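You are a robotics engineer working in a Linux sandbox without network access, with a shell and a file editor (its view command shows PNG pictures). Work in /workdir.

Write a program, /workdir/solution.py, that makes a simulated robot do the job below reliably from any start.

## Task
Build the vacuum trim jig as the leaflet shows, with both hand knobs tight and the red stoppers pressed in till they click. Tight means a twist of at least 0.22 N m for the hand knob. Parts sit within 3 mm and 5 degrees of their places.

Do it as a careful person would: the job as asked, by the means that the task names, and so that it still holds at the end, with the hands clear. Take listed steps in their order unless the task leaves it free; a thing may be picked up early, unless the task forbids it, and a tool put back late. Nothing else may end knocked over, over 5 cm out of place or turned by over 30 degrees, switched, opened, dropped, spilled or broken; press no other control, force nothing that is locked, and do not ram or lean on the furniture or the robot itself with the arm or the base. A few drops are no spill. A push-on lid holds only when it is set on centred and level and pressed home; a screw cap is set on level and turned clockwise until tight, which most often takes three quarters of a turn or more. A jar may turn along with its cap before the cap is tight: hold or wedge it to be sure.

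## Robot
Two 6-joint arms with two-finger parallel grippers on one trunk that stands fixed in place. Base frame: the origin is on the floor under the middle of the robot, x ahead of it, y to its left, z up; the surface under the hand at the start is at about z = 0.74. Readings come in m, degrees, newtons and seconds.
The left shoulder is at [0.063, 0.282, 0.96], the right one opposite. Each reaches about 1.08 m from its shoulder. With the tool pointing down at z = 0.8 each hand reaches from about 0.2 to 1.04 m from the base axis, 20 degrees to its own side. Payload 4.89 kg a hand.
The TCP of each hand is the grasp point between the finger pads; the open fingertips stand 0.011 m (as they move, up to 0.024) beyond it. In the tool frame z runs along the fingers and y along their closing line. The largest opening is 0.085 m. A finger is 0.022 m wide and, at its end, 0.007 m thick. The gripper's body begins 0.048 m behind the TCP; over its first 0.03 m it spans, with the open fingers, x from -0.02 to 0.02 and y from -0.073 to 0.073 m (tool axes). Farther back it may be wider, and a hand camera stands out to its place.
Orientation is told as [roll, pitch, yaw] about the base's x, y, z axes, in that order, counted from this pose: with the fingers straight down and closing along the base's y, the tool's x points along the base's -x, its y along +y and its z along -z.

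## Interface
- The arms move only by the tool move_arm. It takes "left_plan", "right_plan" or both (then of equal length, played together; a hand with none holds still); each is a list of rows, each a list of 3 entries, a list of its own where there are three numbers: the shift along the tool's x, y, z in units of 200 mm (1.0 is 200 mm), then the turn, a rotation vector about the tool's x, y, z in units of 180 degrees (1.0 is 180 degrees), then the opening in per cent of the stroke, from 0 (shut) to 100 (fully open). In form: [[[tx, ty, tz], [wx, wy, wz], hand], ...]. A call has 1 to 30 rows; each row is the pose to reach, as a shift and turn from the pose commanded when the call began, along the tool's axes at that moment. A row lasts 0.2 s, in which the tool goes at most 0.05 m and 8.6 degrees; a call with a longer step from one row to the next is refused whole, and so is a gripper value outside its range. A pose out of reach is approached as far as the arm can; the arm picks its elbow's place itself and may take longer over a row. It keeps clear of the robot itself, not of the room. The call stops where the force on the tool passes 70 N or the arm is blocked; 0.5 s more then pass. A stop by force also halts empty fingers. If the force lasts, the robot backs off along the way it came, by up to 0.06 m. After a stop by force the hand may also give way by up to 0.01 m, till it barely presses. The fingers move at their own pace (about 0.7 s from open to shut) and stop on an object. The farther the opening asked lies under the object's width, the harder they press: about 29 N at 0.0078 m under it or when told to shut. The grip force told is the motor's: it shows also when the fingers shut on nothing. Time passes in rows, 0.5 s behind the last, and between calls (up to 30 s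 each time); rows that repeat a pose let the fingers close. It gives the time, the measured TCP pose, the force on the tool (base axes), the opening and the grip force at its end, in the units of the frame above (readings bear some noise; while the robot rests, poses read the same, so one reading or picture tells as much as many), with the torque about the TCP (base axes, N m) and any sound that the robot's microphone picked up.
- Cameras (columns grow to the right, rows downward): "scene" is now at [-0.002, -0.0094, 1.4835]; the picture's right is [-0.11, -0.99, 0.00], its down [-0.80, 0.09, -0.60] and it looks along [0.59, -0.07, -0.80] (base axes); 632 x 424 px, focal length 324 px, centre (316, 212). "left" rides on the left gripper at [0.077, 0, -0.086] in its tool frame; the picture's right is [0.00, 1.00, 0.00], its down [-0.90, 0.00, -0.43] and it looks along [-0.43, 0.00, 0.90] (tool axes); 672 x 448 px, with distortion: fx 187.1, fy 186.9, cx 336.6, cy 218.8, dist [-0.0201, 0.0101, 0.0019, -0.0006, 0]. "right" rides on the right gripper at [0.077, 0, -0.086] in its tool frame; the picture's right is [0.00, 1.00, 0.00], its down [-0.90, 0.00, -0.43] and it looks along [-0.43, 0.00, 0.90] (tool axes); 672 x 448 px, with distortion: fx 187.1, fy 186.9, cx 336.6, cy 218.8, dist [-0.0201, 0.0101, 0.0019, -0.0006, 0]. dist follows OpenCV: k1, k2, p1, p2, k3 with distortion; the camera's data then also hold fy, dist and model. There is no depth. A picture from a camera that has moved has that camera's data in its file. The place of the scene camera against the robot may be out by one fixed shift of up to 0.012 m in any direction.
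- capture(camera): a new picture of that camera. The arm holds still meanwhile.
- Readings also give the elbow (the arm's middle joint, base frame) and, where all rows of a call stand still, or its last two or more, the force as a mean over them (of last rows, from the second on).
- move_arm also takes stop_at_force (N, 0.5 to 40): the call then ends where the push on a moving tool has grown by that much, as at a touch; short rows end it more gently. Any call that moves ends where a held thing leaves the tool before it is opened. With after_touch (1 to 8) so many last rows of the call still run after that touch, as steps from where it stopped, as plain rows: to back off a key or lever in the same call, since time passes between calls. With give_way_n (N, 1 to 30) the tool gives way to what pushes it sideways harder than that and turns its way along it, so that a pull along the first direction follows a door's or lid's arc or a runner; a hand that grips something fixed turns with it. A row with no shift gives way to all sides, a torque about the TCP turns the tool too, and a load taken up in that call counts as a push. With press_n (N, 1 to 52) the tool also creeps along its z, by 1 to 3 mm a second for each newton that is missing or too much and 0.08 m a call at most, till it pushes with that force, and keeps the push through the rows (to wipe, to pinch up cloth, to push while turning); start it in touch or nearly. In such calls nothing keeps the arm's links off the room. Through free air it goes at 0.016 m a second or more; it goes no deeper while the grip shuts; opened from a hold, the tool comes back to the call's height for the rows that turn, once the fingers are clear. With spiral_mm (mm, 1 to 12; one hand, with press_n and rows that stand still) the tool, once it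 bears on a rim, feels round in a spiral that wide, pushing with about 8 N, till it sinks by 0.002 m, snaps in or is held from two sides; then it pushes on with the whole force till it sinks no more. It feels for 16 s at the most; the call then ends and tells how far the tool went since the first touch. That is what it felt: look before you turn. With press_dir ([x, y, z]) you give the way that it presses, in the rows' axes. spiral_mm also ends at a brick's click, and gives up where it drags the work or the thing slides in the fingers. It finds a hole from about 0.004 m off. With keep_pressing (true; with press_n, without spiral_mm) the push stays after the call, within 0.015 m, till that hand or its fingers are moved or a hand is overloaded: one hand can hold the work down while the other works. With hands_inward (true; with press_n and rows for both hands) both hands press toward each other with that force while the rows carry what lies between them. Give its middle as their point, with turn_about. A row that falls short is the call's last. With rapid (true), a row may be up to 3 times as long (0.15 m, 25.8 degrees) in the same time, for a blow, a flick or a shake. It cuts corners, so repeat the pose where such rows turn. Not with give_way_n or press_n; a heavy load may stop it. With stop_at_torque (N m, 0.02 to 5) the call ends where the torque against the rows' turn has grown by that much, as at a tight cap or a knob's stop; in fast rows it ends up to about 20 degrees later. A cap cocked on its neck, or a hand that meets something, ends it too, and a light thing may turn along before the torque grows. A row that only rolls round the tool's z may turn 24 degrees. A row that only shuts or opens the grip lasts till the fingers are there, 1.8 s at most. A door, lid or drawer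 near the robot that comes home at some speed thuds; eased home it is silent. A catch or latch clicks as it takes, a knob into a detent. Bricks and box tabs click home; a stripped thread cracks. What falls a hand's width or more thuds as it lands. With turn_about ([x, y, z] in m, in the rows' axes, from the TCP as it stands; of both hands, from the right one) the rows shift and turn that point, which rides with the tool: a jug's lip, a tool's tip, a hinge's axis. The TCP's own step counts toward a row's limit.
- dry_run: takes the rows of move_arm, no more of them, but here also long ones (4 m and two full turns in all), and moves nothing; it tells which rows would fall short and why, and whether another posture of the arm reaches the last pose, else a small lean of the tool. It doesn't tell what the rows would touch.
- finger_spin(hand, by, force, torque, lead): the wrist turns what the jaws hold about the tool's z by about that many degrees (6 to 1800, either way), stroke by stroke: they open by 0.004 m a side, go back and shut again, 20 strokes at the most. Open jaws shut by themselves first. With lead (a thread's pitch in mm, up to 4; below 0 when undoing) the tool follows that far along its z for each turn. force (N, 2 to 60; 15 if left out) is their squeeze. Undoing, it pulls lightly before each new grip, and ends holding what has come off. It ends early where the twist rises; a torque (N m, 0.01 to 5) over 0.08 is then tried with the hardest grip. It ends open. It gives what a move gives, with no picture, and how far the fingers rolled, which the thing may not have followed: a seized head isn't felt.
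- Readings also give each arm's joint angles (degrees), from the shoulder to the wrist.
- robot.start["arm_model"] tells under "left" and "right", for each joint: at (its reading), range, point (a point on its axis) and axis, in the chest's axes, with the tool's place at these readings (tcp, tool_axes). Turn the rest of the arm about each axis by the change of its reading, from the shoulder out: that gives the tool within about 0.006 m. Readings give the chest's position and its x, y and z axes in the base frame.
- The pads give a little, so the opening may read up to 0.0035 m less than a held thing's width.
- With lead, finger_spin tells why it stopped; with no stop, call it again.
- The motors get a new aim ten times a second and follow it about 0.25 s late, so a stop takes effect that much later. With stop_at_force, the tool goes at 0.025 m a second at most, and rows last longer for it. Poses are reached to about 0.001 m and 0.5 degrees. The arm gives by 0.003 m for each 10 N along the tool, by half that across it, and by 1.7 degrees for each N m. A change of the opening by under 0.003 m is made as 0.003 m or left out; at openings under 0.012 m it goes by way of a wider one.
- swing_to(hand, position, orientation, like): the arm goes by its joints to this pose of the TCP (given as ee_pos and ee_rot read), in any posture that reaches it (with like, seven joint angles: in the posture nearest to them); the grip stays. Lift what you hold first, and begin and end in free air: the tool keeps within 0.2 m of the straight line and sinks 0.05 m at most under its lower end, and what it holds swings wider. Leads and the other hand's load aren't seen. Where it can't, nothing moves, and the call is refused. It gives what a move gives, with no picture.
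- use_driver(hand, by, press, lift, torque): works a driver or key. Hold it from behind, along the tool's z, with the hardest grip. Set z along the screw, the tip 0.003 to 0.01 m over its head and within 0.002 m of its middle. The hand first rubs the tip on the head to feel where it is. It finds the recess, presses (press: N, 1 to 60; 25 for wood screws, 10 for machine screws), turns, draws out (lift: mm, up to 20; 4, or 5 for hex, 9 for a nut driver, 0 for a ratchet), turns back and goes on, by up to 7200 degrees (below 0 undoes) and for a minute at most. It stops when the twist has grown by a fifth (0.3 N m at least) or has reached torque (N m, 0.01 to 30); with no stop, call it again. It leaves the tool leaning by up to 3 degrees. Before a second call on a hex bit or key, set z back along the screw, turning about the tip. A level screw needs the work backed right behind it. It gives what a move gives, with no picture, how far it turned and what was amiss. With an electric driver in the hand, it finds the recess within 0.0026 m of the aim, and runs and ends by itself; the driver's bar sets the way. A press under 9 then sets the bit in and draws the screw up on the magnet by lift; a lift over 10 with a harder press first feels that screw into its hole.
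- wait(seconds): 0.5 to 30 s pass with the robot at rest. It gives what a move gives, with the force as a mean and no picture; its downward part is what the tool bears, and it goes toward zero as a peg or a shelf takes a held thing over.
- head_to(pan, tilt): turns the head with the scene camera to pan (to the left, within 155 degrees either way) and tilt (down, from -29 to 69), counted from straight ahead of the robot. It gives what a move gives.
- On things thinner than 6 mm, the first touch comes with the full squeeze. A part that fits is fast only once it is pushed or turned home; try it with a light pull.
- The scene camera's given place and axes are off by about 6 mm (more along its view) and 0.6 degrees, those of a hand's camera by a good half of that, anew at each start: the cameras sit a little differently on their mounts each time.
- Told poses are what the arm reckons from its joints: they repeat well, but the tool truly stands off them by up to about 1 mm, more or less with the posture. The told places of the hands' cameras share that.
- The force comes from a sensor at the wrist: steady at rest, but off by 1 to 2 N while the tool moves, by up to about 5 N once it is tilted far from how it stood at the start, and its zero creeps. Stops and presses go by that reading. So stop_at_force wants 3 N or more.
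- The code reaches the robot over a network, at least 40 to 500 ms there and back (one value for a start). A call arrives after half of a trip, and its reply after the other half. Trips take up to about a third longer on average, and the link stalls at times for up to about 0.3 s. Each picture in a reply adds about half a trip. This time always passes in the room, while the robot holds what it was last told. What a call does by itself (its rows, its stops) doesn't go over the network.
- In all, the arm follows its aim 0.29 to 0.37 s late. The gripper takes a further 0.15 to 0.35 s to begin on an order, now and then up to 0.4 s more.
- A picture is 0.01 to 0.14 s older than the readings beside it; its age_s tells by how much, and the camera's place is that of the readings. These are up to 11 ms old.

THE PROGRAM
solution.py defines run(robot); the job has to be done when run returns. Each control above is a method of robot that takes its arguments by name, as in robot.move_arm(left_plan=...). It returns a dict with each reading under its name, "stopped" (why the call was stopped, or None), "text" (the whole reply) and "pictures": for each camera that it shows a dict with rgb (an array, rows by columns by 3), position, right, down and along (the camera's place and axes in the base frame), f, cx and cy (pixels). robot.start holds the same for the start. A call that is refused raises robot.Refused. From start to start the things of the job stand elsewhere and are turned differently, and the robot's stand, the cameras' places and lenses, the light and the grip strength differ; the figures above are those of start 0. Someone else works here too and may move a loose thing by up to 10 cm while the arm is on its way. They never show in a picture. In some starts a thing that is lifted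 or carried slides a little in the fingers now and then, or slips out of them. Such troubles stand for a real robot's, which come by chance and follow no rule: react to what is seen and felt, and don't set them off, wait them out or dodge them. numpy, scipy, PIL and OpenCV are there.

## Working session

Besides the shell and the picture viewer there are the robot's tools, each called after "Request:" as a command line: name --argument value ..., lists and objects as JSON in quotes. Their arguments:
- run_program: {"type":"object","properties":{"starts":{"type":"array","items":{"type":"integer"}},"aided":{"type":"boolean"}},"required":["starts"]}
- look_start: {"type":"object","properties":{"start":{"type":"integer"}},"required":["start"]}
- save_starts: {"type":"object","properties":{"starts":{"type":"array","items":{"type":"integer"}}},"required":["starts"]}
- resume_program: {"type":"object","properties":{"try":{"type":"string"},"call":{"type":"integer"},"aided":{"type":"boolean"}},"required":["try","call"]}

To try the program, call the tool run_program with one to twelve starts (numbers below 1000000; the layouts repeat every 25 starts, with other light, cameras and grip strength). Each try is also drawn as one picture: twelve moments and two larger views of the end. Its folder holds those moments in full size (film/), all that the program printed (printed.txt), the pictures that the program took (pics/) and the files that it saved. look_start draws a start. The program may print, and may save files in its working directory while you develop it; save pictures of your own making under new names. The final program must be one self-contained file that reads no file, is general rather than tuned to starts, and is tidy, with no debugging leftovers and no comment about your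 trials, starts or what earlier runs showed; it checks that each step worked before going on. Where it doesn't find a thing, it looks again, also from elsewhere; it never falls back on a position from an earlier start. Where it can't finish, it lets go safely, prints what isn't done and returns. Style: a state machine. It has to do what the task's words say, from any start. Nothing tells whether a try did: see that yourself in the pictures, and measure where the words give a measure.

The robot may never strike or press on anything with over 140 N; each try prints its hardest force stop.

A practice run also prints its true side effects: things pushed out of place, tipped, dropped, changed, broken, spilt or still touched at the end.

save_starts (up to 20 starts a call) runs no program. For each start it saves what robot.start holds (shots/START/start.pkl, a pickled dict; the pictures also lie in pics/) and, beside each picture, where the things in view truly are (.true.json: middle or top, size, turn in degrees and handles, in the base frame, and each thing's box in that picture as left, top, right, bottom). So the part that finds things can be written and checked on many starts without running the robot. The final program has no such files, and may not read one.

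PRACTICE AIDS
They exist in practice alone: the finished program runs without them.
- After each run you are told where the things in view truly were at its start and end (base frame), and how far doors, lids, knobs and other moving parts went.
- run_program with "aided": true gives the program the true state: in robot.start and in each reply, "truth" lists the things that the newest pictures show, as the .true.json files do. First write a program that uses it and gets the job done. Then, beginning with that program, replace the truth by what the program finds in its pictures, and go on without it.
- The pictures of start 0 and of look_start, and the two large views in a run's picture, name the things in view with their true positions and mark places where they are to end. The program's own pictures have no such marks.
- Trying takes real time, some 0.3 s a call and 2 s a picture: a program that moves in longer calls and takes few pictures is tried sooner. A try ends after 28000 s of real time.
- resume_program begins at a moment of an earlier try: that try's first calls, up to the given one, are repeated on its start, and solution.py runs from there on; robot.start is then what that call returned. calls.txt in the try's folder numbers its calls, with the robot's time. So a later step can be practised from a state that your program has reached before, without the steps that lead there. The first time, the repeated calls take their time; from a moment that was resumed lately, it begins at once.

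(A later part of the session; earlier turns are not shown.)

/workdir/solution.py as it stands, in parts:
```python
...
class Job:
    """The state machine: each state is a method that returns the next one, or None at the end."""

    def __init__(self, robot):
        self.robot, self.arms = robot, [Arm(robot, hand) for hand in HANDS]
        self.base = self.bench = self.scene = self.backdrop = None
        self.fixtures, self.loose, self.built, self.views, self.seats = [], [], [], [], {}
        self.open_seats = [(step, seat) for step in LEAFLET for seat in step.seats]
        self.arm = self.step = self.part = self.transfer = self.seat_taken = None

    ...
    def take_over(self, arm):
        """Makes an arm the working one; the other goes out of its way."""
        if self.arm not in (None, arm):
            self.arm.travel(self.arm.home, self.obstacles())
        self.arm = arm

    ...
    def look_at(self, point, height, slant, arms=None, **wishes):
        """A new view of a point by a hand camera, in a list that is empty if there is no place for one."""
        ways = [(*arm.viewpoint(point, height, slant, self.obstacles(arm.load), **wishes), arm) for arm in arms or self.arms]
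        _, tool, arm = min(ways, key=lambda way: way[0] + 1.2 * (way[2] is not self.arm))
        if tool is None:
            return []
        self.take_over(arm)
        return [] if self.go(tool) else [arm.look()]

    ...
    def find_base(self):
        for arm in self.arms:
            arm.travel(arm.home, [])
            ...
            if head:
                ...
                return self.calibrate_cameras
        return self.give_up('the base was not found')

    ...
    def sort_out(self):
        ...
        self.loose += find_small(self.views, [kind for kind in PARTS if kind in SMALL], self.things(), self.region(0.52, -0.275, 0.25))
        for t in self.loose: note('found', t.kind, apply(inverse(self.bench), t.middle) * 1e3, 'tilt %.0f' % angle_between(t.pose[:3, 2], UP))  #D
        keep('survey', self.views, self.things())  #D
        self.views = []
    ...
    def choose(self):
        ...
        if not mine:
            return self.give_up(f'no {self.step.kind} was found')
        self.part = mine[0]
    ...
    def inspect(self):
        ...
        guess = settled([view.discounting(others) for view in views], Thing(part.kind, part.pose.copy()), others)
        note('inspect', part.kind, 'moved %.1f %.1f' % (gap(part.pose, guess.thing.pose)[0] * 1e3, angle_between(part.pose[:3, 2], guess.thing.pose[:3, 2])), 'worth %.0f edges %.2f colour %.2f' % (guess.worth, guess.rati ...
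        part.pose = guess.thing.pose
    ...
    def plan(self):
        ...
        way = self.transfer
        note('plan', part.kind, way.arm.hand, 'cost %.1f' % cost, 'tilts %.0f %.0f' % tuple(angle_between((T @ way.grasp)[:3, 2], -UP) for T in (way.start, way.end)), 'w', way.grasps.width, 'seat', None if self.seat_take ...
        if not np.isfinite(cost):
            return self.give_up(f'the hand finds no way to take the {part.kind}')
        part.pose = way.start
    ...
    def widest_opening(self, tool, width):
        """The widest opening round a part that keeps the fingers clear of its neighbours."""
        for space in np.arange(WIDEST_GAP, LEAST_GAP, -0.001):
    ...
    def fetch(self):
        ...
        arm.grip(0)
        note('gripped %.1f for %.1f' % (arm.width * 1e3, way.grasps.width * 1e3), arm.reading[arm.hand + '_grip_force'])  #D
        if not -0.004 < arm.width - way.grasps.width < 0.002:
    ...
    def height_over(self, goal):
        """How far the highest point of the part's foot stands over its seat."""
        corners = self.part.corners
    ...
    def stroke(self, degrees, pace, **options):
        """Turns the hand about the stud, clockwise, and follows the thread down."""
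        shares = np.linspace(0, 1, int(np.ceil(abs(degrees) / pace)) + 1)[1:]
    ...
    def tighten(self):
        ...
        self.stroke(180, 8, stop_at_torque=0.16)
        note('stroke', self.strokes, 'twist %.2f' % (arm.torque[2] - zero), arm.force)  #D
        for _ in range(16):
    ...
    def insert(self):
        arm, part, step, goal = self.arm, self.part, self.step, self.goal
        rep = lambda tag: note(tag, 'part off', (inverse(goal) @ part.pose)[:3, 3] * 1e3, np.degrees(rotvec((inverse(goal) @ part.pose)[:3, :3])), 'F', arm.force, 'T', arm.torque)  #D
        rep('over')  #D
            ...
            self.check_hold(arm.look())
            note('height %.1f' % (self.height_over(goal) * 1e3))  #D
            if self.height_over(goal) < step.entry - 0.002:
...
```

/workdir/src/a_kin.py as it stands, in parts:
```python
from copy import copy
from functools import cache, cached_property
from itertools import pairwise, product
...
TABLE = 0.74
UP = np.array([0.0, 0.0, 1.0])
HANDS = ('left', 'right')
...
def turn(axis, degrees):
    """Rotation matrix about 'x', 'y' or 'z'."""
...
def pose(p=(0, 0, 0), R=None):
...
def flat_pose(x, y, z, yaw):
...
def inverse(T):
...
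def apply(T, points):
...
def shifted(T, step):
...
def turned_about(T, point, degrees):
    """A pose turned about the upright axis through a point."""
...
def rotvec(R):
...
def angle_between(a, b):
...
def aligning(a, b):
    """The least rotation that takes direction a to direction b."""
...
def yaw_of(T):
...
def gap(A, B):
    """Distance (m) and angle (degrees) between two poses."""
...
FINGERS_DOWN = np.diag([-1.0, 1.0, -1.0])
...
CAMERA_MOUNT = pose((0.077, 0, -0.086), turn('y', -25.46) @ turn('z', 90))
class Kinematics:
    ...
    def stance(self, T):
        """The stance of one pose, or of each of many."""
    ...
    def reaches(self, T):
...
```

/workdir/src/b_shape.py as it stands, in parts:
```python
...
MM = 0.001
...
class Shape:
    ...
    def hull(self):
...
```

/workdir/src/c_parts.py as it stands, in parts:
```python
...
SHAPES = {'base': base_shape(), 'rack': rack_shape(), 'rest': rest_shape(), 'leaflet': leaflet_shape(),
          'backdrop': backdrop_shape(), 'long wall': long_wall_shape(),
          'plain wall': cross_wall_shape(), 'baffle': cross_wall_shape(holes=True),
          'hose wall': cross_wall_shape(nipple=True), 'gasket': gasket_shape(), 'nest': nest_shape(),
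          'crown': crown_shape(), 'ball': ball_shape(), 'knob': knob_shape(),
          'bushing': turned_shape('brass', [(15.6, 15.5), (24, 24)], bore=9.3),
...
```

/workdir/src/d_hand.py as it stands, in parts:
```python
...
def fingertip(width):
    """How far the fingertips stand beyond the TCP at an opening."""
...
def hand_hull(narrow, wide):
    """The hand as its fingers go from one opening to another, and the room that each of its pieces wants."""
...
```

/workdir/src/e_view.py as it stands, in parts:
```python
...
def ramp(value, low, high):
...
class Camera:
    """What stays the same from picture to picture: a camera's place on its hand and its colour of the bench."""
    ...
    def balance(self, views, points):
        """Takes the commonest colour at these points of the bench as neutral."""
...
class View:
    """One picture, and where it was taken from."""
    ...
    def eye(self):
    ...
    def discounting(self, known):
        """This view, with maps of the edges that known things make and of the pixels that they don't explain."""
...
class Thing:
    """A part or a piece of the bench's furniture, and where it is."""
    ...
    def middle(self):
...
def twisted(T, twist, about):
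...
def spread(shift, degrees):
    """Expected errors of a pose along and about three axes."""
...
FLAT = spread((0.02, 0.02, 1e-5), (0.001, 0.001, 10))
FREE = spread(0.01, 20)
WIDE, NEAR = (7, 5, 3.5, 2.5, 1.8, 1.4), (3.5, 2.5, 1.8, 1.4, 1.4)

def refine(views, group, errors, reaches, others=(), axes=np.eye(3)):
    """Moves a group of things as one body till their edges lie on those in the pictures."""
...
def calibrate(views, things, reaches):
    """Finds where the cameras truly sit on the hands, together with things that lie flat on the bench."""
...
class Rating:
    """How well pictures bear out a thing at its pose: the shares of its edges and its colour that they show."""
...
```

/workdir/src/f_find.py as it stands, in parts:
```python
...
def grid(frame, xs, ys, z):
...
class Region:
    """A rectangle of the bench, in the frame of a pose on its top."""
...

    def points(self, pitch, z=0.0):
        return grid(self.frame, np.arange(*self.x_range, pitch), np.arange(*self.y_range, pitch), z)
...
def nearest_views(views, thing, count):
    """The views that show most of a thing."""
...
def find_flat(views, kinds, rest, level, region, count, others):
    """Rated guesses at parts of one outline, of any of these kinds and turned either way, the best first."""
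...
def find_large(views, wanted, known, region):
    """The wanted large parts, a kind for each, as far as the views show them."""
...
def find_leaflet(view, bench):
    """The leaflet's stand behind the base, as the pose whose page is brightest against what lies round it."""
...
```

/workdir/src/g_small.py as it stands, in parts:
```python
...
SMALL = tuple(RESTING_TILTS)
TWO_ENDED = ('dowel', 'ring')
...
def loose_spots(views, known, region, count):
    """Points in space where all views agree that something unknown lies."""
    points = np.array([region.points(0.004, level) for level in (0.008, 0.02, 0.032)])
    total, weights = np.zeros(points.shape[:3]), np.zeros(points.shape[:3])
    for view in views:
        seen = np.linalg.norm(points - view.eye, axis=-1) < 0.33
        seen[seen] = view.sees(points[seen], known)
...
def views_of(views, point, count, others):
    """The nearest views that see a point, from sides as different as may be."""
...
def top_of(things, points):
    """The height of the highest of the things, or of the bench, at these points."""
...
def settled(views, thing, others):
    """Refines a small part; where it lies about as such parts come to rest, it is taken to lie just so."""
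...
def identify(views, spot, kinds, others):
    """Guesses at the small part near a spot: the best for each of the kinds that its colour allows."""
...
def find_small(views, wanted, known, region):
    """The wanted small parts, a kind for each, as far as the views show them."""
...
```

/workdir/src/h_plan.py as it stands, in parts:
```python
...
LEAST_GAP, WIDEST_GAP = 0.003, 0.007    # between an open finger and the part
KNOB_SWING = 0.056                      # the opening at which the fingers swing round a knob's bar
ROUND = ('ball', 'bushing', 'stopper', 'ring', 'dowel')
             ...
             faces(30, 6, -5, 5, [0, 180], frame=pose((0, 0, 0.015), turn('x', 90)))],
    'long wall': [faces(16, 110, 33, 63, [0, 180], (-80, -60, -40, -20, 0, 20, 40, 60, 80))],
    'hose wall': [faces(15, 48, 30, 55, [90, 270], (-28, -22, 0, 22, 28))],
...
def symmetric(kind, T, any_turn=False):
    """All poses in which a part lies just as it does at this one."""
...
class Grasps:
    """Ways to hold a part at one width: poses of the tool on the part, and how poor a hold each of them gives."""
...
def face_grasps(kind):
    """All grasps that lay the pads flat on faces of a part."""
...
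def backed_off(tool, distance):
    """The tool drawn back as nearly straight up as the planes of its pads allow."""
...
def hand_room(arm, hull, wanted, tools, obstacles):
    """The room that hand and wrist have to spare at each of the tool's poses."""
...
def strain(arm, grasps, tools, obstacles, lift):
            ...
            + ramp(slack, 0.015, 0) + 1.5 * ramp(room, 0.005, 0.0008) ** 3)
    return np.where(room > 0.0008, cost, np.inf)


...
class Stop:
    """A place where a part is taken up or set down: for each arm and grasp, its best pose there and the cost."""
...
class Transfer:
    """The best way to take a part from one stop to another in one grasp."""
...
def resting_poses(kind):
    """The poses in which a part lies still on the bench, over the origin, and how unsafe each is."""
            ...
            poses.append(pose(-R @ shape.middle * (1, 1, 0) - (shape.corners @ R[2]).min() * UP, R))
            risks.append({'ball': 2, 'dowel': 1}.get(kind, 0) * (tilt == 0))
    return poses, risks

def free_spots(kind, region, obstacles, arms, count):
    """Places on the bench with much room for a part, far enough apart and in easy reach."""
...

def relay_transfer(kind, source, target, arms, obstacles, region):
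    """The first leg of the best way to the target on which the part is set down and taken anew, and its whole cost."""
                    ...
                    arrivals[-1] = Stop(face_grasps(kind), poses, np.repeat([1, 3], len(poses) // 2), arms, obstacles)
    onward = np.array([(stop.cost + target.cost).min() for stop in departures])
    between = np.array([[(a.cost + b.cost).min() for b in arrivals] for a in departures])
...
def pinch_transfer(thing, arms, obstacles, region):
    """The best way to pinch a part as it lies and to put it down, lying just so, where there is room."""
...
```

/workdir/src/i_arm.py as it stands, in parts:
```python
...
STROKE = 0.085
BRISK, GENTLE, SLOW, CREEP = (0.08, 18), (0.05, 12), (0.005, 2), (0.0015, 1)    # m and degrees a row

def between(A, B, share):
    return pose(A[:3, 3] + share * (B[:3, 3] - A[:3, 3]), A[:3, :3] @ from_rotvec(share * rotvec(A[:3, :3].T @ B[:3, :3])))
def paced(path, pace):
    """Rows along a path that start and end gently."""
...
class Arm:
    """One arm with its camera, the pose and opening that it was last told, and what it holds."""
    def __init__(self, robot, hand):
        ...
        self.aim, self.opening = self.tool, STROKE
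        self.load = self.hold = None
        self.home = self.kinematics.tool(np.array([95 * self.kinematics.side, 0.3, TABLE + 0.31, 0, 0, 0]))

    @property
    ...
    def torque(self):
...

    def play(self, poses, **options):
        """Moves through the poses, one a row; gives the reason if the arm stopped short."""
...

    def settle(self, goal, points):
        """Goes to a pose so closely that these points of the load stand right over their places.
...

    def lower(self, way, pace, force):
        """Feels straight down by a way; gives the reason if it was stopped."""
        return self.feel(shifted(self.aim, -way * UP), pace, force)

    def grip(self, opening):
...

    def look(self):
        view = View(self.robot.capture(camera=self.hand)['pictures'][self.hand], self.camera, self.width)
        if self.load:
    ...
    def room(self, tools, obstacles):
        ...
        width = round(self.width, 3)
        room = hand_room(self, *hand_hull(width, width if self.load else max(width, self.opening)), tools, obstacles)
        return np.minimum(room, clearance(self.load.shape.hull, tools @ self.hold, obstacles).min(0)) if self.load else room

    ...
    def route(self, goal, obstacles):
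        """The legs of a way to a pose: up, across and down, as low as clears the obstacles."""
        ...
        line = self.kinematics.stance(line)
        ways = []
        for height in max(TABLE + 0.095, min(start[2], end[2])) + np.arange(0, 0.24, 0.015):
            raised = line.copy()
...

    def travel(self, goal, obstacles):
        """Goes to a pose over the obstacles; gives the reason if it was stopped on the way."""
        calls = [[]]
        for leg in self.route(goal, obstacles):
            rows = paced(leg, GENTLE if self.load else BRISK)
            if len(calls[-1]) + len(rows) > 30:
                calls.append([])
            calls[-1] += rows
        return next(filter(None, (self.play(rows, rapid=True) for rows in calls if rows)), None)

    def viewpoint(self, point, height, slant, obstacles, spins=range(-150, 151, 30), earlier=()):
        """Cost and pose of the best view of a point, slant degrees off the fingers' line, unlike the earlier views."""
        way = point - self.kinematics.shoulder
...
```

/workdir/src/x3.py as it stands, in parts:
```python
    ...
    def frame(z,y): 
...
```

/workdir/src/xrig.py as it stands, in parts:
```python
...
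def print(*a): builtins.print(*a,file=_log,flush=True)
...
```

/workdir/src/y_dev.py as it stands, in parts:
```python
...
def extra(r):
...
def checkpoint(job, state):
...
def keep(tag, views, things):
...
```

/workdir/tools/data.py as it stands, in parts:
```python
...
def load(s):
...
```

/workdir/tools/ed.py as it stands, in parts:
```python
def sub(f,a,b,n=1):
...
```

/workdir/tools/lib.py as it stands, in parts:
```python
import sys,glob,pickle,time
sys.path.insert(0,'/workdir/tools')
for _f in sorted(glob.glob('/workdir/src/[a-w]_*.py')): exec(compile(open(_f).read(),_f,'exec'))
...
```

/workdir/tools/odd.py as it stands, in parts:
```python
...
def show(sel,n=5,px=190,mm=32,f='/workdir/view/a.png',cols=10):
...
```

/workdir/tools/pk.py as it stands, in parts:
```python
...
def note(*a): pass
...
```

```bash
cd /workdir; cp src/j_job.py /tmp/j_job_old.py; python - <<'E'
import sys; sys.path.insert(0,'tools')
from ed import *
sub('a_kin.py','from copy import copy\n','from collections import Counter\nfrom copy import copy\n')
# ---- arm
sub('i_arm.py','''def between(A, B, share):''','''class Upset(Exception):
    """Something has happened that the running state can't go on from."""


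def between(A, B, share):''')
sub('i_arm.py','''        self.load = self.hold = None
''','''        self.load = self.hold = None
        self.shunned = []    # poses at which a grasp has failed
''')
between('i_arm.py','    def play(self','    def settle(','''    def play(self, steps, **options):
        """Goes through poses and openings, one a row; tells whether the touch or twist that was asked for came."""
        for first in range(0, len(steps), 30):
            goal, rows = self.aim, []
            for step in steps[first:first + 30]:
                goal, self.opening = (step, self.opening) if np.ndim(step) else (goal, float(np.clip(step, 0, STROKE)))
                change = inverse(self.aim) @ goal
                rows.append([(change[:3, 3] / 0.2).tolist(), (rotvec(change[:3, :3]) / np.pi).tolist(),
                             100 * self.opening / STROKE])
            self.reading = self.robot.move_arm(**{self.hand + '_plan': rows}, **options)
            stopped = self.reading['stopped']
            drifted = 'rapid' in options and max(np.divide(gap(self.tool, goal), (0.001, 0.6))) > 1
            replaced = stopped or 'press_n' in options or 'out of reach' in self.reading['text']
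            self.aim = self.tool if drifted or replaced else goal
            note('   play', self.hand[0], len(rows), options, 'off', (self.tool - goal)[:3, 3] * 1e3, 'F', self.force, 'w %.1f' % (self.width * 1e3), (self.reading['stopped'] or '').replace('the force on the tool changed by as much as was asked', 'FORCE').split('; the commanded')[0], extra(self.reading))  #D
            if self.load:
                self.load.pose = self.tool @ self.hold
            if stopped and 'asked' not in stopped:
                raise Upset(stopped)
            if stopped:
                return True
        return False

    def move(self, goal, pace=GENTLE):
        """Goes straight to a pose through free air."""
        self.play(paced([self.aim, goal], pace), rapid=True)

    def feel(self, path, pace, force):
        """Goes evenly along a path; tells whether it met something."""
        rows = []
        for start, end in pairwise([self.aim, *path]):
            count = int(max(np.divide(gap(start, end), pace))) + 1
            rows += [between(start, end, (k + 1) / count) for k in range(count)]
        return self.play(rows, stop_at_force=force)

''')
between('i_arm.py','    def lower(','    def look(','''    def lower(self, way, pace, force):
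        return self.feel([shifted(self.aim, -way * UP)], pace, force)

''')
sub('i_arm.py','''        ways = []
        for height in max(TABLE + 0.095, min(start[2], end[2])) + np.arange(0, 0.24, 0.015):''','''        hang = max(self.tool[2, 3] - self.load.corners[:, 2].min(), 0.024) if self.load else 0.024
        ways = []
        for height in max(TABLE + 0.07 + hang, min(start[2], end[2])) + np.arange(0, 0.24, 0.015):''')
between('i_arm.py','    def travel(','    def viewpoint(','''    def travel(self, goal, obstacles):
        """Goes to a pose over the obstacles."""
        calls = [[]]
        for leg in self.route(goal, obstacles):
            rows = paced(leg, GENTLE if self.load else BRISK)
            if len(calls[-1]) + len(rows) > 30:
                calls.append([])
            calls[-1] += rows
        for rows in calls:
            self.play(rows, rapid=True)

''')
sub('i_arm.py','''        room = hand_room(self, *hand_hull(width, width if self.load else max(width, self.opening)), tools, obstacles)
''','''        room = hand_room(self, *hand_hull(*sorted((width, width if self.load else self.opening))), tools, obstacles)
''')
# ---- plan
sub('h_plan.py','''    return np.where(room > 0.0008, cost, np.inf)
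''','''    for T in arm.shunned:
        alike = (np.abs(tools[:, :3, 1] @ T[:3, 1]) > 0.9) & (tools[:, :3, 2] @ T[:3, 2] > 0.97)
        cost += 3 * alike * ramp(np.linalg.norm(tools[:, :3, 3] - T[:3, 3], axis=1), 0.02, 0)
    return np.where(room > 0.0008, cost, np.inf)
''')
between('h_plan.py','def relay_transfer(','    onward = np.array(','''def resting_places(kind, region, obstacles, arms):
    """Poses in which a part can lie on the bench with room round it, and how unsafe each is."""
    for spot in free_spots(kind, region, obstacles, arms, 2):
        for T, risk in zip(*resting_poses(kind)):
            T = shifted(T, spot)
            if room_for(kind, T[None], obstacles)[0] > 0.012:
                yield T, risk


def relay_transfer(kind, source, target, arms, obstacles, region):
    """The first leg of the best way to the target on which the part is set down and taken anew, and its whole cost."""
    arrivals, departures = [], []
    for T, risk in resting_places(kind, region, obstacles, arms):
        departures.append(Stop(face_grasps(kind), symmetric(kind, T), 1 + risk, arms, obstacles))
        arrivals.append(departures[-1])
        if kind in ROUND and abs(T[2, 2]) < 0.9:
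            level = pose(T[:3, 3] * (1, 1, 0) + (TABLE + 0.018) * UP, turn('z', yaw_of(T)) @ turn('x', 90))
            poses = np.r_[symmetric(kind, T), symmetric(kind, level)]
            arrivals[-1] = Stop(face_grasps(kind), poses, np.repeat([1, 3], len(poses) // 2), arms, obstacles)
''')
sub('h_plan.py','''def free_spots(''','''def room_for(kind, poses, obstacles):
    """How far a part is from the obstacles at each of the poses."""
    return np.min([thing.shape.hull.distance(SHAPES[kind].hull, inverse(thing.pose) @ poses).min(0) for thing in obstacles], 0)


def free_spots(''')
sub('h_plan.py',"risks.append({'ball': 2, 'dowel': 1}.get(kind, 0) * (tilt == 0))","risks.append({'ball': 2, 'dowel': 1, 'gasket': 6}.get(kind, 0) * (tilt == 0))")
open('src/h_plan.py','a').write('''

def way_down(arm, grasps, origin, obstacles, region):
    """The best pose at which to let go of the part in a hand, as it is held now."""
    kind, held = arm.load.kind, copy(grasps)
    held.tools, held.cost = inverse(arm.hold)[None], np.zeros(1)
    places = list(resting_places(kind, region, obstacles, [arm])) + [(origin, 4)]
    options = [(shifted(S, drop * UP), risk + 400 * drop) for T, risk in places for S in symmetric(kind, T)
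               for drop in (0, 0.004, 0.01, 0.025)]
    poses, risks = map(np.array, zip(*options))
    stop = Stop([held], poses, risks, [arm], obstacles)
    return poses[stop.best[0]] if np.isfinite(stop.cost[0]) else shifted(origin, 0.02 * UP)


def shift_into_reach(base, tools, arms, obstacles):
    """The shortest free shift of the base that lets an arm take each of the tool's poses, which go along with it."""
    steps = np.arange(-40, 41, 2) * MM
    for shift in sorted(grid(np.eye(4), steps, steps, 0).reshape(-1, 3), key=np.linalg.norm):
        moved = np.array([shifted(T, shift) for T in tools])
        slack = np.max([arm.kinematics.slack(arm.kinematics.stance(moved)) for arm in arms], 0)
        if np.linalg.norm(shift) <= 0.04 and slack.min() > 0.003:
            way = np.array([shifted(base.pose, share * shift) for share in np.linspace(0, 1, 6)])
            room = room_for('base', way, obstacles)
            if room.min() >= min(room[0], 0.004):
                return shift
    return np.zeros(3)
''')
# ---- finding
sub('g_small.py','''    points = np.array([region.points(0.004, level) for level in (0.008, 0.02, 0.032)])
''','''    points = np.array([region.points(0.004, level) for level in (0.008, 0.02, 0.032)])
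    ground = top_of([t for t in known if t.kind in ('base', 'nest')], points[0].reshape(-1, 3)) - TABLE
    points += ground.reshape(*points.shape[1:3], 1) * UP
''')
sub('f_find.py','''    def points(self, pitch, z=0.0):''','''    def holds(self, point):
        x, y, _ = apply(inverse(self.frame), point)
        return self.x_range[0] < x < self.x_range[1] and self.y_range[0] < y < self.y_range[1]

    def points(self, pitch, z=0.0):''')
open('src/g_small.py','a').write('''

def has_gone(views, thing, others):
    """Whether the views show that a thing is no longer at its place; one that was only nudged is followed."""
    views = views_of(views, thing.middle, 3, others) if thing.kind in SMALL else nearest_views(views, thing, 3)
    if not views:
        return False
    nudged = Thing(thing.kind, thing.pose)
    refine(views, [nudged], NUDGED, NEAR, others)
    rating = Rating(views, nudged, others)
    if rating.length > 20 and rating.edges > 0.55:
        thing.pose = nudged.pose
    return rating.length > 20 and (rating.edges < 0.38 or rating.colour < 0.35)
''')
sub('e_view.py','''FREE = spread(0.01, 20)
''','''NUDGED = spread((0.003, 0.003, 1e-5), (0.001, 0.001, 3))
FREE = spread(0.01, 20)
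''')
E
cat > src/j_job.py <<'E'


# ---------------------------------------------------------------- the leaflet

class Step:
    """A step of the leaflet: a kind of part and its seats on the base (x, y, z in mm, and yaw).

    The part meets its guides when it is entry mm over its seat, and may be let go up to drop mm over it.
    It meets them at the points that lie span from its middle, and its hosts are the parts that guide it.
    """

    def __init__(self, kind, seats, entry, drop=0, span=(0, 0), hosts=()):
        self.kind, self.entry, self.drop, self.hosts = kind, entry * MM, drop * MM, hosts
        self.seats = [flat_pose(x * MM, y * MM, z * MM, yaw) for x, y, z, yaw in seats]
        self.guides = np.outer((-MM, MM), (*span, 0))


def pair(x, y, z):
    return [(-x, y, z, 0), (x, y, z, 0)]


LEAFLET = [Step('ball', pair(153, -66, 11), 14, 9), Step('bushing', pair(153, 66, 9.5), 15.5, 6),
           Step('long wall', [(0, 52, 17, 180), (0, -52, 17, 0)], 8, 2, (130, 0)),
           Step('hose wall', [(115, 0, 25, 0)], 55, 0, (0, 48), ['long wall']),
           Step('baffle', [(0, 0, 25, 0)], 55, 0, (0, 48), ['long wall']),
           Step('plain wall', [(-115, 0, 25, 0)], 55, 0, (0, 48), ['long wall']),
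           Step('gasket', [(0, 0, 80, 0)], 33, 13, (80, 0)), Step('nest', [(0, 0, 84, 0)], 29, 0, (80, 0)),
           Step('ring', pair(80, 0, 96), 17, 12), Step('knob', pair(80, 0, 106), 7),
           Step('dowel', pair(28, 0, 100), 12, 3, hosts=['nest']), Step('stopper', pair(62, -32, 87), 9, 3, hosts=['nest']),
           Step('crown', [(0, 0, 112, 0)], 22, 0, (28, 0), ['dowel'])]
PITCH, TIGHT = 0.00125, 0.31    # the studs' thread, and the twist in N m that a knob is given


# ---------------------------------------------------------------- what is where

IN_HAND = spread((0.002, 0.0003, 0.002), (0.7, 5, 0.5))
IN_SEAT = spread((0.001, 0.001, 0.0003), (0.2, 0.2, 0.5))
SEEN_ANEW = spread((0.005, 0.005, 0.0005), (0.06, 0.06, 2))
IN_SIGHT = 0.45    # the share of its edges that a close view shows of a thing that is there


class Bench:
    """The jig as far as it is built, and all else that lies on the bench."""

    def __init__(self, base, scene):
        self.base, self.built, self.loose = base, [base], []
        self.open_seats = [(step, seat) for step in LEAFLET for seat in step.seats]
        self.seats = {}    # for each built part: its pose on the base as the leaflet has it
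        self.set_frame(scene)

    def set_frame(self, scene):
        """The bench's frame lies under the base, with its front towards the robot."""
        self.frame = self.base.pose @ flat_pose(0, 0, 0, 180 * (self.base.pose[0, 1] < 0))
        self.backdrop = Thing('backdrop', self.frame)
        self.fixtures = [find_leaflet(scene, self.frame)]

    def things(self, but=None):
        return [thing for thing in self.built + self.fixtures + self.loose if thing is not but]

    def obstacles(self, but=None):
        return self.things(but) + [self.backdrop]

    def region(self, half, front, back):
        return Region(self.frame, (-half, half), (front, back))

    def missing(self):
        wanted = Counter(['rack'] + [step.kind for step, _ in self.open_seats])
        return list((wanted - Counter(thing.kind for thing in self.loose)).elements())

    def recognise(self, views, region):
        """Drops the things that have left a region, and adds the missing ones that lie there."""
        self.regain_jig(views, region)
        for thing in [thing for thing in self.loose if region.holds(thing.middle)]:
            if has_gone(views, thing, self.things(thing)):
                note('GONE', thing.kind)  #D
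                self.loose.remove(thing)
        before = len(self.loose)  #D
        large = find_large(views, self.missing(), self.things(), region.widened(0.08))
        if len(self.fixtures) == 1:
            self.fixtures += [Thing('rest', shifted(thing.pose, -0.014 * UP)) for thing in large if thing.kind == 'gasket']
        self.loose += large
        self.loose += find_small(views, [kind for kind in self.missing() if kind in SMALL], self.things(), region)
        for t in self.loose[before:]: note('found', t.kind, apply(inverse(self.frame), t.middle) * 1e3, 'tilt %.0f' % angle_between(t.pose[:3, 2], UP))  #D
        note('missing', self.missing())  #D
        keep('survey', views, self.things())  #D

    def move_jig(self, T):
        """Takes the base to stand at a new pose, with all that is built on it."""
        change = flat_pose(*T[:2, 3], TABLE, yaw_of(T)) @ inverse(self.base.pose)
        for thing in self.built:
            thing.pose = change @ thing.pose

    def regain_jig(self, views, region):
        """Finds the jig anew, by its topmost flat part, if the views show that it has been moved."""
        top = [thing for thing in self.built if thing.kind in ('base', 'gasket', 'nest')][-1]
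        probe = Thing(top.kind, top.pose)
        if has_gone(views, probe, self.things(top)):
            foot = top.pose[2, 3] - TABLE
            level = foot + {'base': 0.025, 'gasket': 0.004, 'nest': 0.012}[top.kind]
            found = [thing for rating, thing in find_flat(views, [top.kind], pose(foot * UP), level, region.widened(0.15), 2, [])
                     if rating.borne_out and gap(thing.pose, top.pose)[1] < 90]
            probe = found[0] if found else top
            note('JIG MOVED', gap(probe.pose, top.pose))  #D
        self.move_jig(probe.pose @ inverse(top.pose) @ self.base.pose)

    def jig_in(self, view):
        """The length of the jig's edges that a view should show, and the share of them that it does show."""
        ratings = [Rating([view], thing, self.things(thing)) for thing in self.built if thing.kind not in SMALL]
        length = sum(rating.length for rating in ratings)
        return length, sum(rating.length * rating.edges for rating in ratings) / max(length, 1)

    def sight_jig(self, view):
        """Follows the jig; gives the base's pose as this view shows it, which takes in the arm's own error here."""
        group, before = [Thing(thing.kind, thing.pose) for thing in self.built], self.base.pose
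        refine([view], group, SEEN_ANEW, WIDE, self.fixtures + self.loose)
        self.move_jig(group[0].pose)
        length, share = self.jig_in(view)
        D = inverse(before) @ group[0].pose; note('base seen', D[:3, 3] * 1e3, np.degrees(rotvec(D[:3, :3])), 'length %.0f edges %.2f' % (length, share))  #D
        if length > 100 and share < 0.35:
            self.move_jig(before)
            raise Upset('the jig is not where it was')
        return group[0].pose

    def sight_seat(self, view, step, seat):
        """The pose that a part is to take, going by the base and by the parts that guide it."""
        seen = self.sight_jig(view)
        jig = flat_pose(*seen[:3, 3], yaw_of(seen))
        goal = flat_pose(*apply(seen, seat[:3, 3]), yaw_of(seen @ seat))
        planned, actual = [], []
        for host in self.built:
            if host.kind in step.hosts:
                meant = jig @ self.seats[host]
                found = Thing(host.kind, seen @ inverse(self.base.pose) @ host.pose)
                refine([view], [found], IN_SEAT, NEAR, self.things(host), found.pose[:3, :3])
                guide = np.clip(apply(inverse(meant), goal[:3, 3] + step.entry * UP),
                                host.shape.corners.min(0), host.shape.corners.max(0))
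                planned.append(apply(meant, guide)[:2])
                actual.append(apply(found.pose, guide)[:2])
                note('  host', host.kind, (actual[-1] - planned[-1]) @ jig[:2, :2] * 1e3, 'edges %.2f' % Rating([view], found, self.things(host)).edges)  #D
        if planned:
            lines = [complex(*(points[-1] - points[0])) for points in (actual, planned)]
            goal = twisted(goal, np.r_[np.mean(actual, 0) - np.mean(planned, 0), 0, 0, 0,
                                       np.angle(lines[0] * lines[1].conjugate())], goal[:3, 3])
        return goal

    def build_in(self, part, seat, meant):
        self.loose.remove(part)
        self.built.append(part)
        self.seats[part] = meant
        self.open_seats = [entry for entry in self.open_seats if entry[1] is not seat]


def set_on(kind, T, goal):
    """The pose at a goal that a part at a pose takes with the least turn."""
    if kind in ROUND + ('knob',):
        if kind in TWO_ENDED and T[2, 2] < 0:
            goal = goal @ pose(2 * SHAPES[kind].middle, turn('x', 180))
        return pose(goal[:3, 3], aligning(T[:3, 2], goal[:3, 2]) @ T[:3, :3])
    return min(symmetric(kind, goal), key=lambda S: gap(S, T)[1])


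def slid_pose(view, part, others):
    """The pose of a part that has slid or swung between the pads, by trying many."""
    pads, tries = apply(view.tool, (0, 0, 0.012)), []
    swing = min(0.006 / part.shape.radius, 0.2)
    for x, z, pitch in product((-0.01, -0.005, 0, 0.005, 0.01), (-0.004, 0, 0.004, 0.009), np.arange(-3, 4) * swing):
        trial = Thing(part.kind, twisted(part.pose, np.r_[view.tool[:3, :3] @ (x, 0, z), pitch * view.tool[:3, 1]], pads))
        refine([view], [trial], IN_HAND, (5, 3, 1.8, 1.4), others, view.tool[:3, :3])
        distance, angle = gap(trial.pose, part.pose)
        tries.append((Rating([view], trial, others).edges - 5 * distance - angle / 400, trial.pose))
    return max(tries, key=lambda entry: entry[0])[1]
E
cat > src/k_job.py <<'E'


# ---------------------------------------------------------------- the job

PATIENCE = 14    # setbacks in a row after which the job is given up
TRIAL_OFFSETS = [np.zeros(2)] * 2 + [reach * np.array([np.cos(a), np.sin(a)]) for reach in (0.0006, 0.0012)
                                     for a in np.radians((0, 180, 90, 270, 45, 225, 135, 315))]


class Job:
    """The state machine: each state is a method that returns the next one, or None at the end."""

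    def __init__(self, robot):
        self.robot, self.arms = robot, [Arm(robot, hand) for hand in HANDS]
        self.scene = self.bench = self.arm = self.failure = None
        self.step = self.part = self.transfer = self.seat = self.drop = self.goal = self.shelf = None
        self.stroke_start = self.idle_torque = None
        self.views, self.hints, self.snags = [], [], Counter()
        self.setbacks = self.scans = self.trials = self.strokes = 0

    def run(self, state):
        while state:
            checkpoint(self, state)  #D
            try:
                state = state()
            except (Upset, self.robot.Refused) as upset:
                note('UPSET', upset)  #D
                state = self.recover if self.setback(str(upset)) < 2 * PATIENCE else None
        if self.failure:
            undone = self.bench.open_seats if self.bench else [(step, None) for step in LEAFLET]
            print(f'Not done ({self.failure}):', ', '.join(step.kind for step, _ in undone))

    def setback(self, why):
        self.setbacks += 1
        note('SETBACK', self.setbacks, why)  #D
        if self.setbacks > PATIENCE:
            self.failure = self.failure or why
        return self.setbacks

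    # ---- moving and looking

    def obstacles(self, but=None):
        return self.bench.obstacles(but) if self.bench else []

    def take_over(self, arm):
        """Makes an arm the working one; the other goes out of its way."""
        if self.arm not in (None, arm):
            self.go(self.arm.home)
        self.arm = arm

    def go(self, goal):
        self.arm.travel(goal, self.obstacles(self.arm.load))

    def look_at(self, point, height, slant, arms=None, **wishes):
        """A new view of a point by a hand camera, in a list that is empty if there is no place for one."""
        ways = [(*arm.viewpoint(point, height, slant, self.obstacles(), **wishes), arm) for arm in arms or self.arms]
        _, tool, arm = min(ways, key=lambda way: way[0] + 1.2 * (way[2] is not self.arm))
        if tool is None:
            return []
        self.take_over(arm)
        self.go(tool)
        return [arm.look()]

    def look_round(self, point, count, height):
        views = []
        for _ in range(count):
            views += self.look_at(point, point[2] + height, 20, earlier=views)
        return views

    def scan(self, arm):
        """Views of all of the bench that is nearest to an arm, from other places at each scan."""
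        views, aside = [], 0.065 * (self.scans % 2)
        for k, x in enumerate(np.arange(-0.39 - aside, 0.46, 0.13)):
            for y in (-0.2, -0.04, 0.13)[::(-1) ** k]:
                point = apply(self.bench.frame, (x, y - aside / 2, 0))
                if arm is min(self.arms, key=lambda arm: np.linalg.norm((point - arm.kinematics.shoulder)[:2])):
                    views += self.look_at(point, TABLE + 0.15, 6, [arm])
        return views

    def lose(self, part):
        """Takes a part to lie at an unknown place near the one where it was last."""
        note('LOST', part.kind)  #D
        if part in self.bench.loose:
            self.bench.loose.remove(part)
        self.hints.append(part.middle)

    # ---- states: getting to know the bench

    def find_base(self):
        for arm in self.arms:
            self.take_over(arm)
        self.go(self.arm.home)
        self.arm = None
        zone = Region(pose(TABLE * UP), (0.25, 1.15), (-0.85, 0.85))
        for head in (None, (0, 50), (25, 45), (-25, 45)):
            if head:
                self.robot.head_to(pan=head[0], tilt=head[1])
            self.scene = View(self.robot.capture(camera='scene')['pictures']['scene'], Camera())
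            self.scene.camera.balance([self.scene], zone.points(0.02).reshape(-1, 3))
            guesses = find_flat([self.scene], ['base'], np.eye(4), 0.025, zone, 3, [])
            if guesses and guesses[0][0].borne_out:
                self.bench = Bench(guesses[0][1], self.scene)
                return self.calibrate_cameras
        self.failure = 'the base was not found'
        return self.finish

    def calibrate_cameras(self):
        """Finds the base exactly, and by it the places of the hands' cameras; each then scans its side."""
        bench, base = self.bench, self.bench.base
        self.arms = [arm for arm in self.arms if np.linalg.norm((base.middle - arm.kinematics.shoulder)[:2]) < 0.97]
        self.views, rough = [], base.pose
        for arm in self.arms:
            self.take_over(arm)
            views = []
            for x, spin in ((0, 0), (0.1, 120), (0, 60), (0, -60), (-0.1, -120)):
                views += self.look_at(apply(bench.frame, (x, -0.03, 0)), TABLE + 0.16, 6, [arm], spins=[spin])
            arm.camera.balance(views, bench.region(0.45, -0.26, 0.2).points(0.02).reshape(-1, 3))
            guesses = find_flat(views[:1], ['base'], np.eye(4), 0.025, bench.region(0.28, -0.2, 0.2), 2, [])
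            if not guesses:
                raise Upset('a hand camera does not show the base')
            calibrate(views, [guesses[0][1]], (20, 15, 11, 8, 6, 4, 3, 2, 1.4, 1.4))
            turns = [Thing('base', guesses[0][1].pose @ flat_pose(0, 0, 0, yaw)) for yaw in (0, 180)]
            base.pose = max(turns, key=lambda thing: Rating(views, thing).evidence).pose
            note('mount', (inverse(CAMERA_MOUNT) @ arm.camera.mount)[:3, 3] * 1e3, 'base', base.pose[:3, 3] * 1e3, yaw_of(base.pose), Rating(views, base).edges)  #D
            if Rating(views, base).edges < IN_SIGHT:
                arm.camera = Camera()
                raise Upset('a hand camera could not be calibrated')
            if arm is self.arms[0]:
                alike = min((thing.pose for thing in turns), key=lambda T: gap(T, rough)[1])
                self.scene.tool = alike @ inverse(rough) @ self.scene.tool
                bench.set_frame(self.scene)
            self.views += views + self.scan(arm)
        return self.survey

    def survey(self):
        """Finds the parts in a scan of the bench; where some are missing, notes the spots that want a closer look."""
        views = self.views or [view for arm in self.arms for view in self.scan(arm)]
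        self.views, self.scans = [], self.scans + 1
        bench, region = self.bench, self.bench.region(0.52, -0.275, 0.25)
        bench.recognise(views, region)
        if bench.missing():
            fresh = [view.discounting(bench.things()) for view in views]
            self.hints = loose_spots(fresh, bench.things(), region, len(bench.missing()) + 3)
        return self.choose

    def search(self):
        """Looks closely round a spot where something may have changed."""
        spot = self.hints.pop(0)
        spot = np.r_[spot[:2], top_of(self.bench.built, spot[None])[0] + 0.015]
        note('search', apply(inverse(self.bench.frame), spot) * 1e3)  #D
        views = self.look_round(spot, 3, 0.08)
        if views:
            self.bench.recognise(views, Region(flat_pose(*spot[:2], TABLE, 0), (-0.14, 0.14), (-0.14, 0.14)))
        if not self.bench.missing():
            self.hints = []
        return self.choose

    # ---- states: taking a part

    def choose(self):
        if self.failure or not self.bench.open_seats:
            return self.finish
        if self.hints:
            return self.search
        self.step, self.trials = self.bench.open_seats[0][0], self.trials
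        mine = [thing for thing in self.bench.loose if thing.kind == self.step.kind]
        if not mine:
            for _ in range(3):
                self.setback(f'no {self.step.kind} was found')
            return self.survey
        self.part = min(mine, key=lambda thing: self.snags[thing])
        return self.inspect if self.part.kind in SMALL else self.plan

    def inspect(self):
        """Close looks at a small part, for what it is and just how it lies."""
        bench, part, others = self.bench, self.part, self.bench.things(self.part)
        upright = part.pose[2, 2] > 0.999
        views = [view.discounting(others) for view in self.look_round(part.middle, 2 if upright else 3, 0.06)]
        if not views:
            return self.plan
        guesses = [settled(views, Thing(part.kind, part.pose.copy()), others)]
        if not upright or guesses[0].rating.edges < 0.6:
            guesses += identify(views, part.middle, sorted({step.kind for step, _ in bench.open_seats} & set(SMALL)), others)
        best = max(guesses, key=lambda guess: guess.worth * (1 if guess.thing.kind == part.kind else 0.7))
        note('inspect', part.kind, 'moved %.1f %.1f' % (np.linalg.norm(part.middle - best.thing.middle) * 1e3, angle_between(part.pose[:3, 2], best.thing.pose[:3, 2])), 'tilt %.0f' % angle_between(best.thing.pose[:3, 2], UP), ' '.join('%s %.0f/%.2f' % (g.thing.kind, g.worth, g.rating.edges) for g in guesses))  #D
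        keep('inspect', views, others + [best.thing])  #D
        if best.worth > 12 and best.thing.kind == part.kind:
            part.pose = best.thing.pose
            return self.plan
        self.setback(f'the {part.kind} is not where it was')
        for thing in [part] + [t for t in bench.loose if t.kind == best.thing.kind != part.kind and best.worth > 12]:
            self.lose(thing)
        return self.choose

    def plan(self):
        """Picks the arm, the grasp and the seat; or a place to put the part down, where one grasp won't do."""
        bench, part, step, obstacles = self.bench, self.part, self.step, self.obstacles(self.part)
        screwed = part.kind == 'knob'
        drops = np.arange({'gasket': 0.004, 'long wall': 0.002}.get(part.kind, 0), step.drop + 1e-4, 0.003)
        ends = [(seat, drop, T) for mine, seat in bench.open_seats if mine is step for drop in drops
                for T in symmetric(part.kind, shifted(bench.base.pose @ seat, drop * UP), screwed) if T[2, 2] > 0]
        source = Stop(face_grasps(part.kind), symmetric(part.kind, part.pose), 0, self.arms, obstacles)
        target = Stop(face_grasps(part.kind), np.array([end[2] for end in ends]), [150 * end[1] for end in ends],
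                      self.arms, obstacles, screwed)
        self.transfer = Transfer(source, target)
        self.seat, self.drop, _ = ends[self.transfer.choice]
        cost, region = self.transfer.cost, bench.region(0.42, -0.225, 0.2)
        if cost > 7:
            leg, whole = relay_transfer(part.kind, source, target, self.arms, obstacles, region)
            if whole < cost:
                self.transfer, self.seat, cost = leg, None, whole
        if cost > 14 and part.kind in SMALL:
            leg = pinch_transfer(part, self.arms, obstacles, region)
            if leg and leg.cost + 10 < cost:
                self.transfer, self.seat, cost = leg, None, leg.cost
        way = self.transfer
        note('plan', part.kind, way.arm.hand, 'cost %.1f' % cost, 'tilts %.0f %.0f' % tuple(angle_between((T @ way.grasp)[:3, 2], -UP) for T in (way.start, way.end)), 'w', way.grasps.width, 'seat', 'ASIDE %.0f' % angle_between(way.end[:3, 2], UP) if self.seat is None else self.seat[:3, 3] * 1e3, 'drop', self.drop)  #D
        if np.isfinite(cost):
            part.pose = way.start
            return self.fetch
        self.snags[part] += 1
        for _ in range(3):
            self.setback(f'the hand finds no way to take the {part.kind}')
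        return self.choose

    def widest_opening(self, tool, width):
        """The widest opening round a part that keeps the fingers clear of its neighbours."""
        for space in np.arange(WIDEST_GAP, LEAST_GAP, -0.001):
            if hand_room(self.arm, *hand_hull(width, width + 2 * space), tool[None], self.obstacles(self.part))[0] > 0.002:
                return width + 2 * space
        return width + 2 * LEAST_GAP

    def fetch(self):
        part, way, arm, others = self.part, self.transfer, self.transfer.arm, self.bench.things(self.part)
        self.take_over(arm)
        arm.opening = self.widest_opening(part.pose @ way.grasp, way.grasps.width)
        self.go(backed_off(part.pose @ way.grasp, 0.045))
        view, before = arm.look(), part.pose
        refine([view], [part], NUDGED, NEAR, others)
        rating = Rating([view], part, others)
        note('fetch', part.kind, 'moved %.1f %.1f' % (gap(before, part.pose)[0] * 1e3, gap(before, part.pose)[1]), 'edges %.2f colour %.2f len %.0f' % (rating.edges, rating.colour, rating.length))  #D
        keep('fetch', [view], self.bench.things())  #D
        if rating.length > 10 and rating.edges < IN_SIGHT - 0.1 * self.setbacks:
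            self.setback(f'the {part.kind} is not where it was')
            self.lose(part)
            return self.choose
        tool = part.pose @ way.grasp
        if not arm.feel([backed_off(tool, 0.03), tool], SLOW, 6):
            arm.play([0])
            note('gripped %.1f for %.1f' % (arm.width * 1e3, way.grasps.width * 1e3), arm.reading[arm.hand + '_grip_force'])  #D
            if -0.004 < arm.width - way.grasps.width < 0.0025:
                arm.load, arm.hold = part, pose((inverse(arm.tool) @ tool)[:3, 3] * (1, 0, 1)) @ inverse(way.grasp)
                self.shelf = way.end if self.seat is None else None
                return self.set_aside if self.seat is None else self.carry
        arm.shunned.append(tool)
        self.snags[part] += 1
        self.setback(f'the fingers did not get hold of the {part.kind}')
        self.let_go()
        self.hints.append(part.middle)
        return self.choose

    def check_hold(self, view):
        """Measures how the part sits between the fingers."""
        arm, part, others = self.arm, self.part, self.bench.things(self.part)
        if arm.width < self.transfer.grasps.width - 0.005:
            raise Upset(f'the {part.kind} has left the fingers')
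        expected = part.pose
        refine([view], [part], IN_HAND, NEAR, others, view.tool[:3, :3])
        rating = Rating([view], part, others)
        if rating.edges < IN_SIGHT:
            other = Thing(part.kind, slid_pose(view, Thing(part.kind, expected), others))
            note('SLID? %.2f -> %.2f' % (rating.edges, Rating([view], other, others).edges), gap(other.pose, expected))  #D
            if Rating([view], other, others).edges > rating.edges + 0.12:
                part.pose = other.pose
        note('hold', (inverse(view.tool) @ part.pose - arm.hold)[:3, 3] * 1e3, np.degrees(rotvec((inverse(view.tool) @ part.pose)[:3, :3] @ arm.hold[:3, :3].T)), 'edges %.2f colour %.2f' % (rating.edges, rating.colour))  #D
        arm.hold = inverse(view.tool) @ part.pose
        keep('hold', [view], self.bench.things())  #D

    def let_go(self):
        arm = self.arm
        opening = self.widest_opening(arm.tool, max(self.transfer.grasps.width, round(arm.width - 0.001, 3)))
        arm.load = None
        arm.play([opening, *paced([arm.aim, backed_off(arm.aim, 0.045)], GENTLE)], rapid=True)

    def set_aside(self):
        """Puts the part down on the bench: where the plan says, or else wherever the present hold allows."""
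        arm, part, obstacles = self.arm, self.part, self.obstacles(self.part)
        self.setback(f'the {part.kind} had to be put down too often')
        if self.shelf is None:
            self.shelf = way_down(arm, self.transfer.grasps, self.transfer.start, obstacles, self.bench.region(0.42, -0.225, 0.2))
        self.go(shifted(self.shelf, 0.025 * UP) @ inverse(arm.hold))
        self.check_hold(arm.look())
        tool = self.shelf @ inverse(arm.hold)
        if not arm.kinematics.reaches(tool) or hand_room(arm, *hand_hull(arm.width, arm.width), tool[None], obstacles)[0] < -0.001:
            tool = shifted(arm.aim, -0.025 * UP)
        arm.feel([shifted(tool, 0.012 * UP), shifted(tool, -0.001 * UP)], (0.003, 3), 4)
        note('aside', part.kind, 'foot %.1f' % ((part.corners[:, 2].min() - TABLE) * 1e3), arm.force)  #D
        self.let_go()
        part.pose = shifted(part.pose, (top_of(obstacles, part.middle[None])[0] - part.corners[:, 2].min()) * UP)
        self.shelf = None
        if part.kind not in SMALL:
            self.hints.append(part.middle)
        return self.choose

    # ---- states: fitting a part

    def tool_for(self, goal, height):
        """The tool's pose that holds the part at a height over a goal."""
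        return shifted(set_on(self.part.kind, self.part.pose, goal), height * UP) @ inverse(self.arm.hold)

    def height_over(self, goal):
        """How far the highest point of the part's foot stands over its seat."""
        corners = self.part.corners
        foot = corners[(corners - self.part.middle) @ self.part.pose[:3, 2] * np.sign(self.part.pose[2, 2])
                       < -self.part.shape.middle[2] + 0.001]
        return foot[:, 2].max() - goal[2, 3]

    def carry(self):
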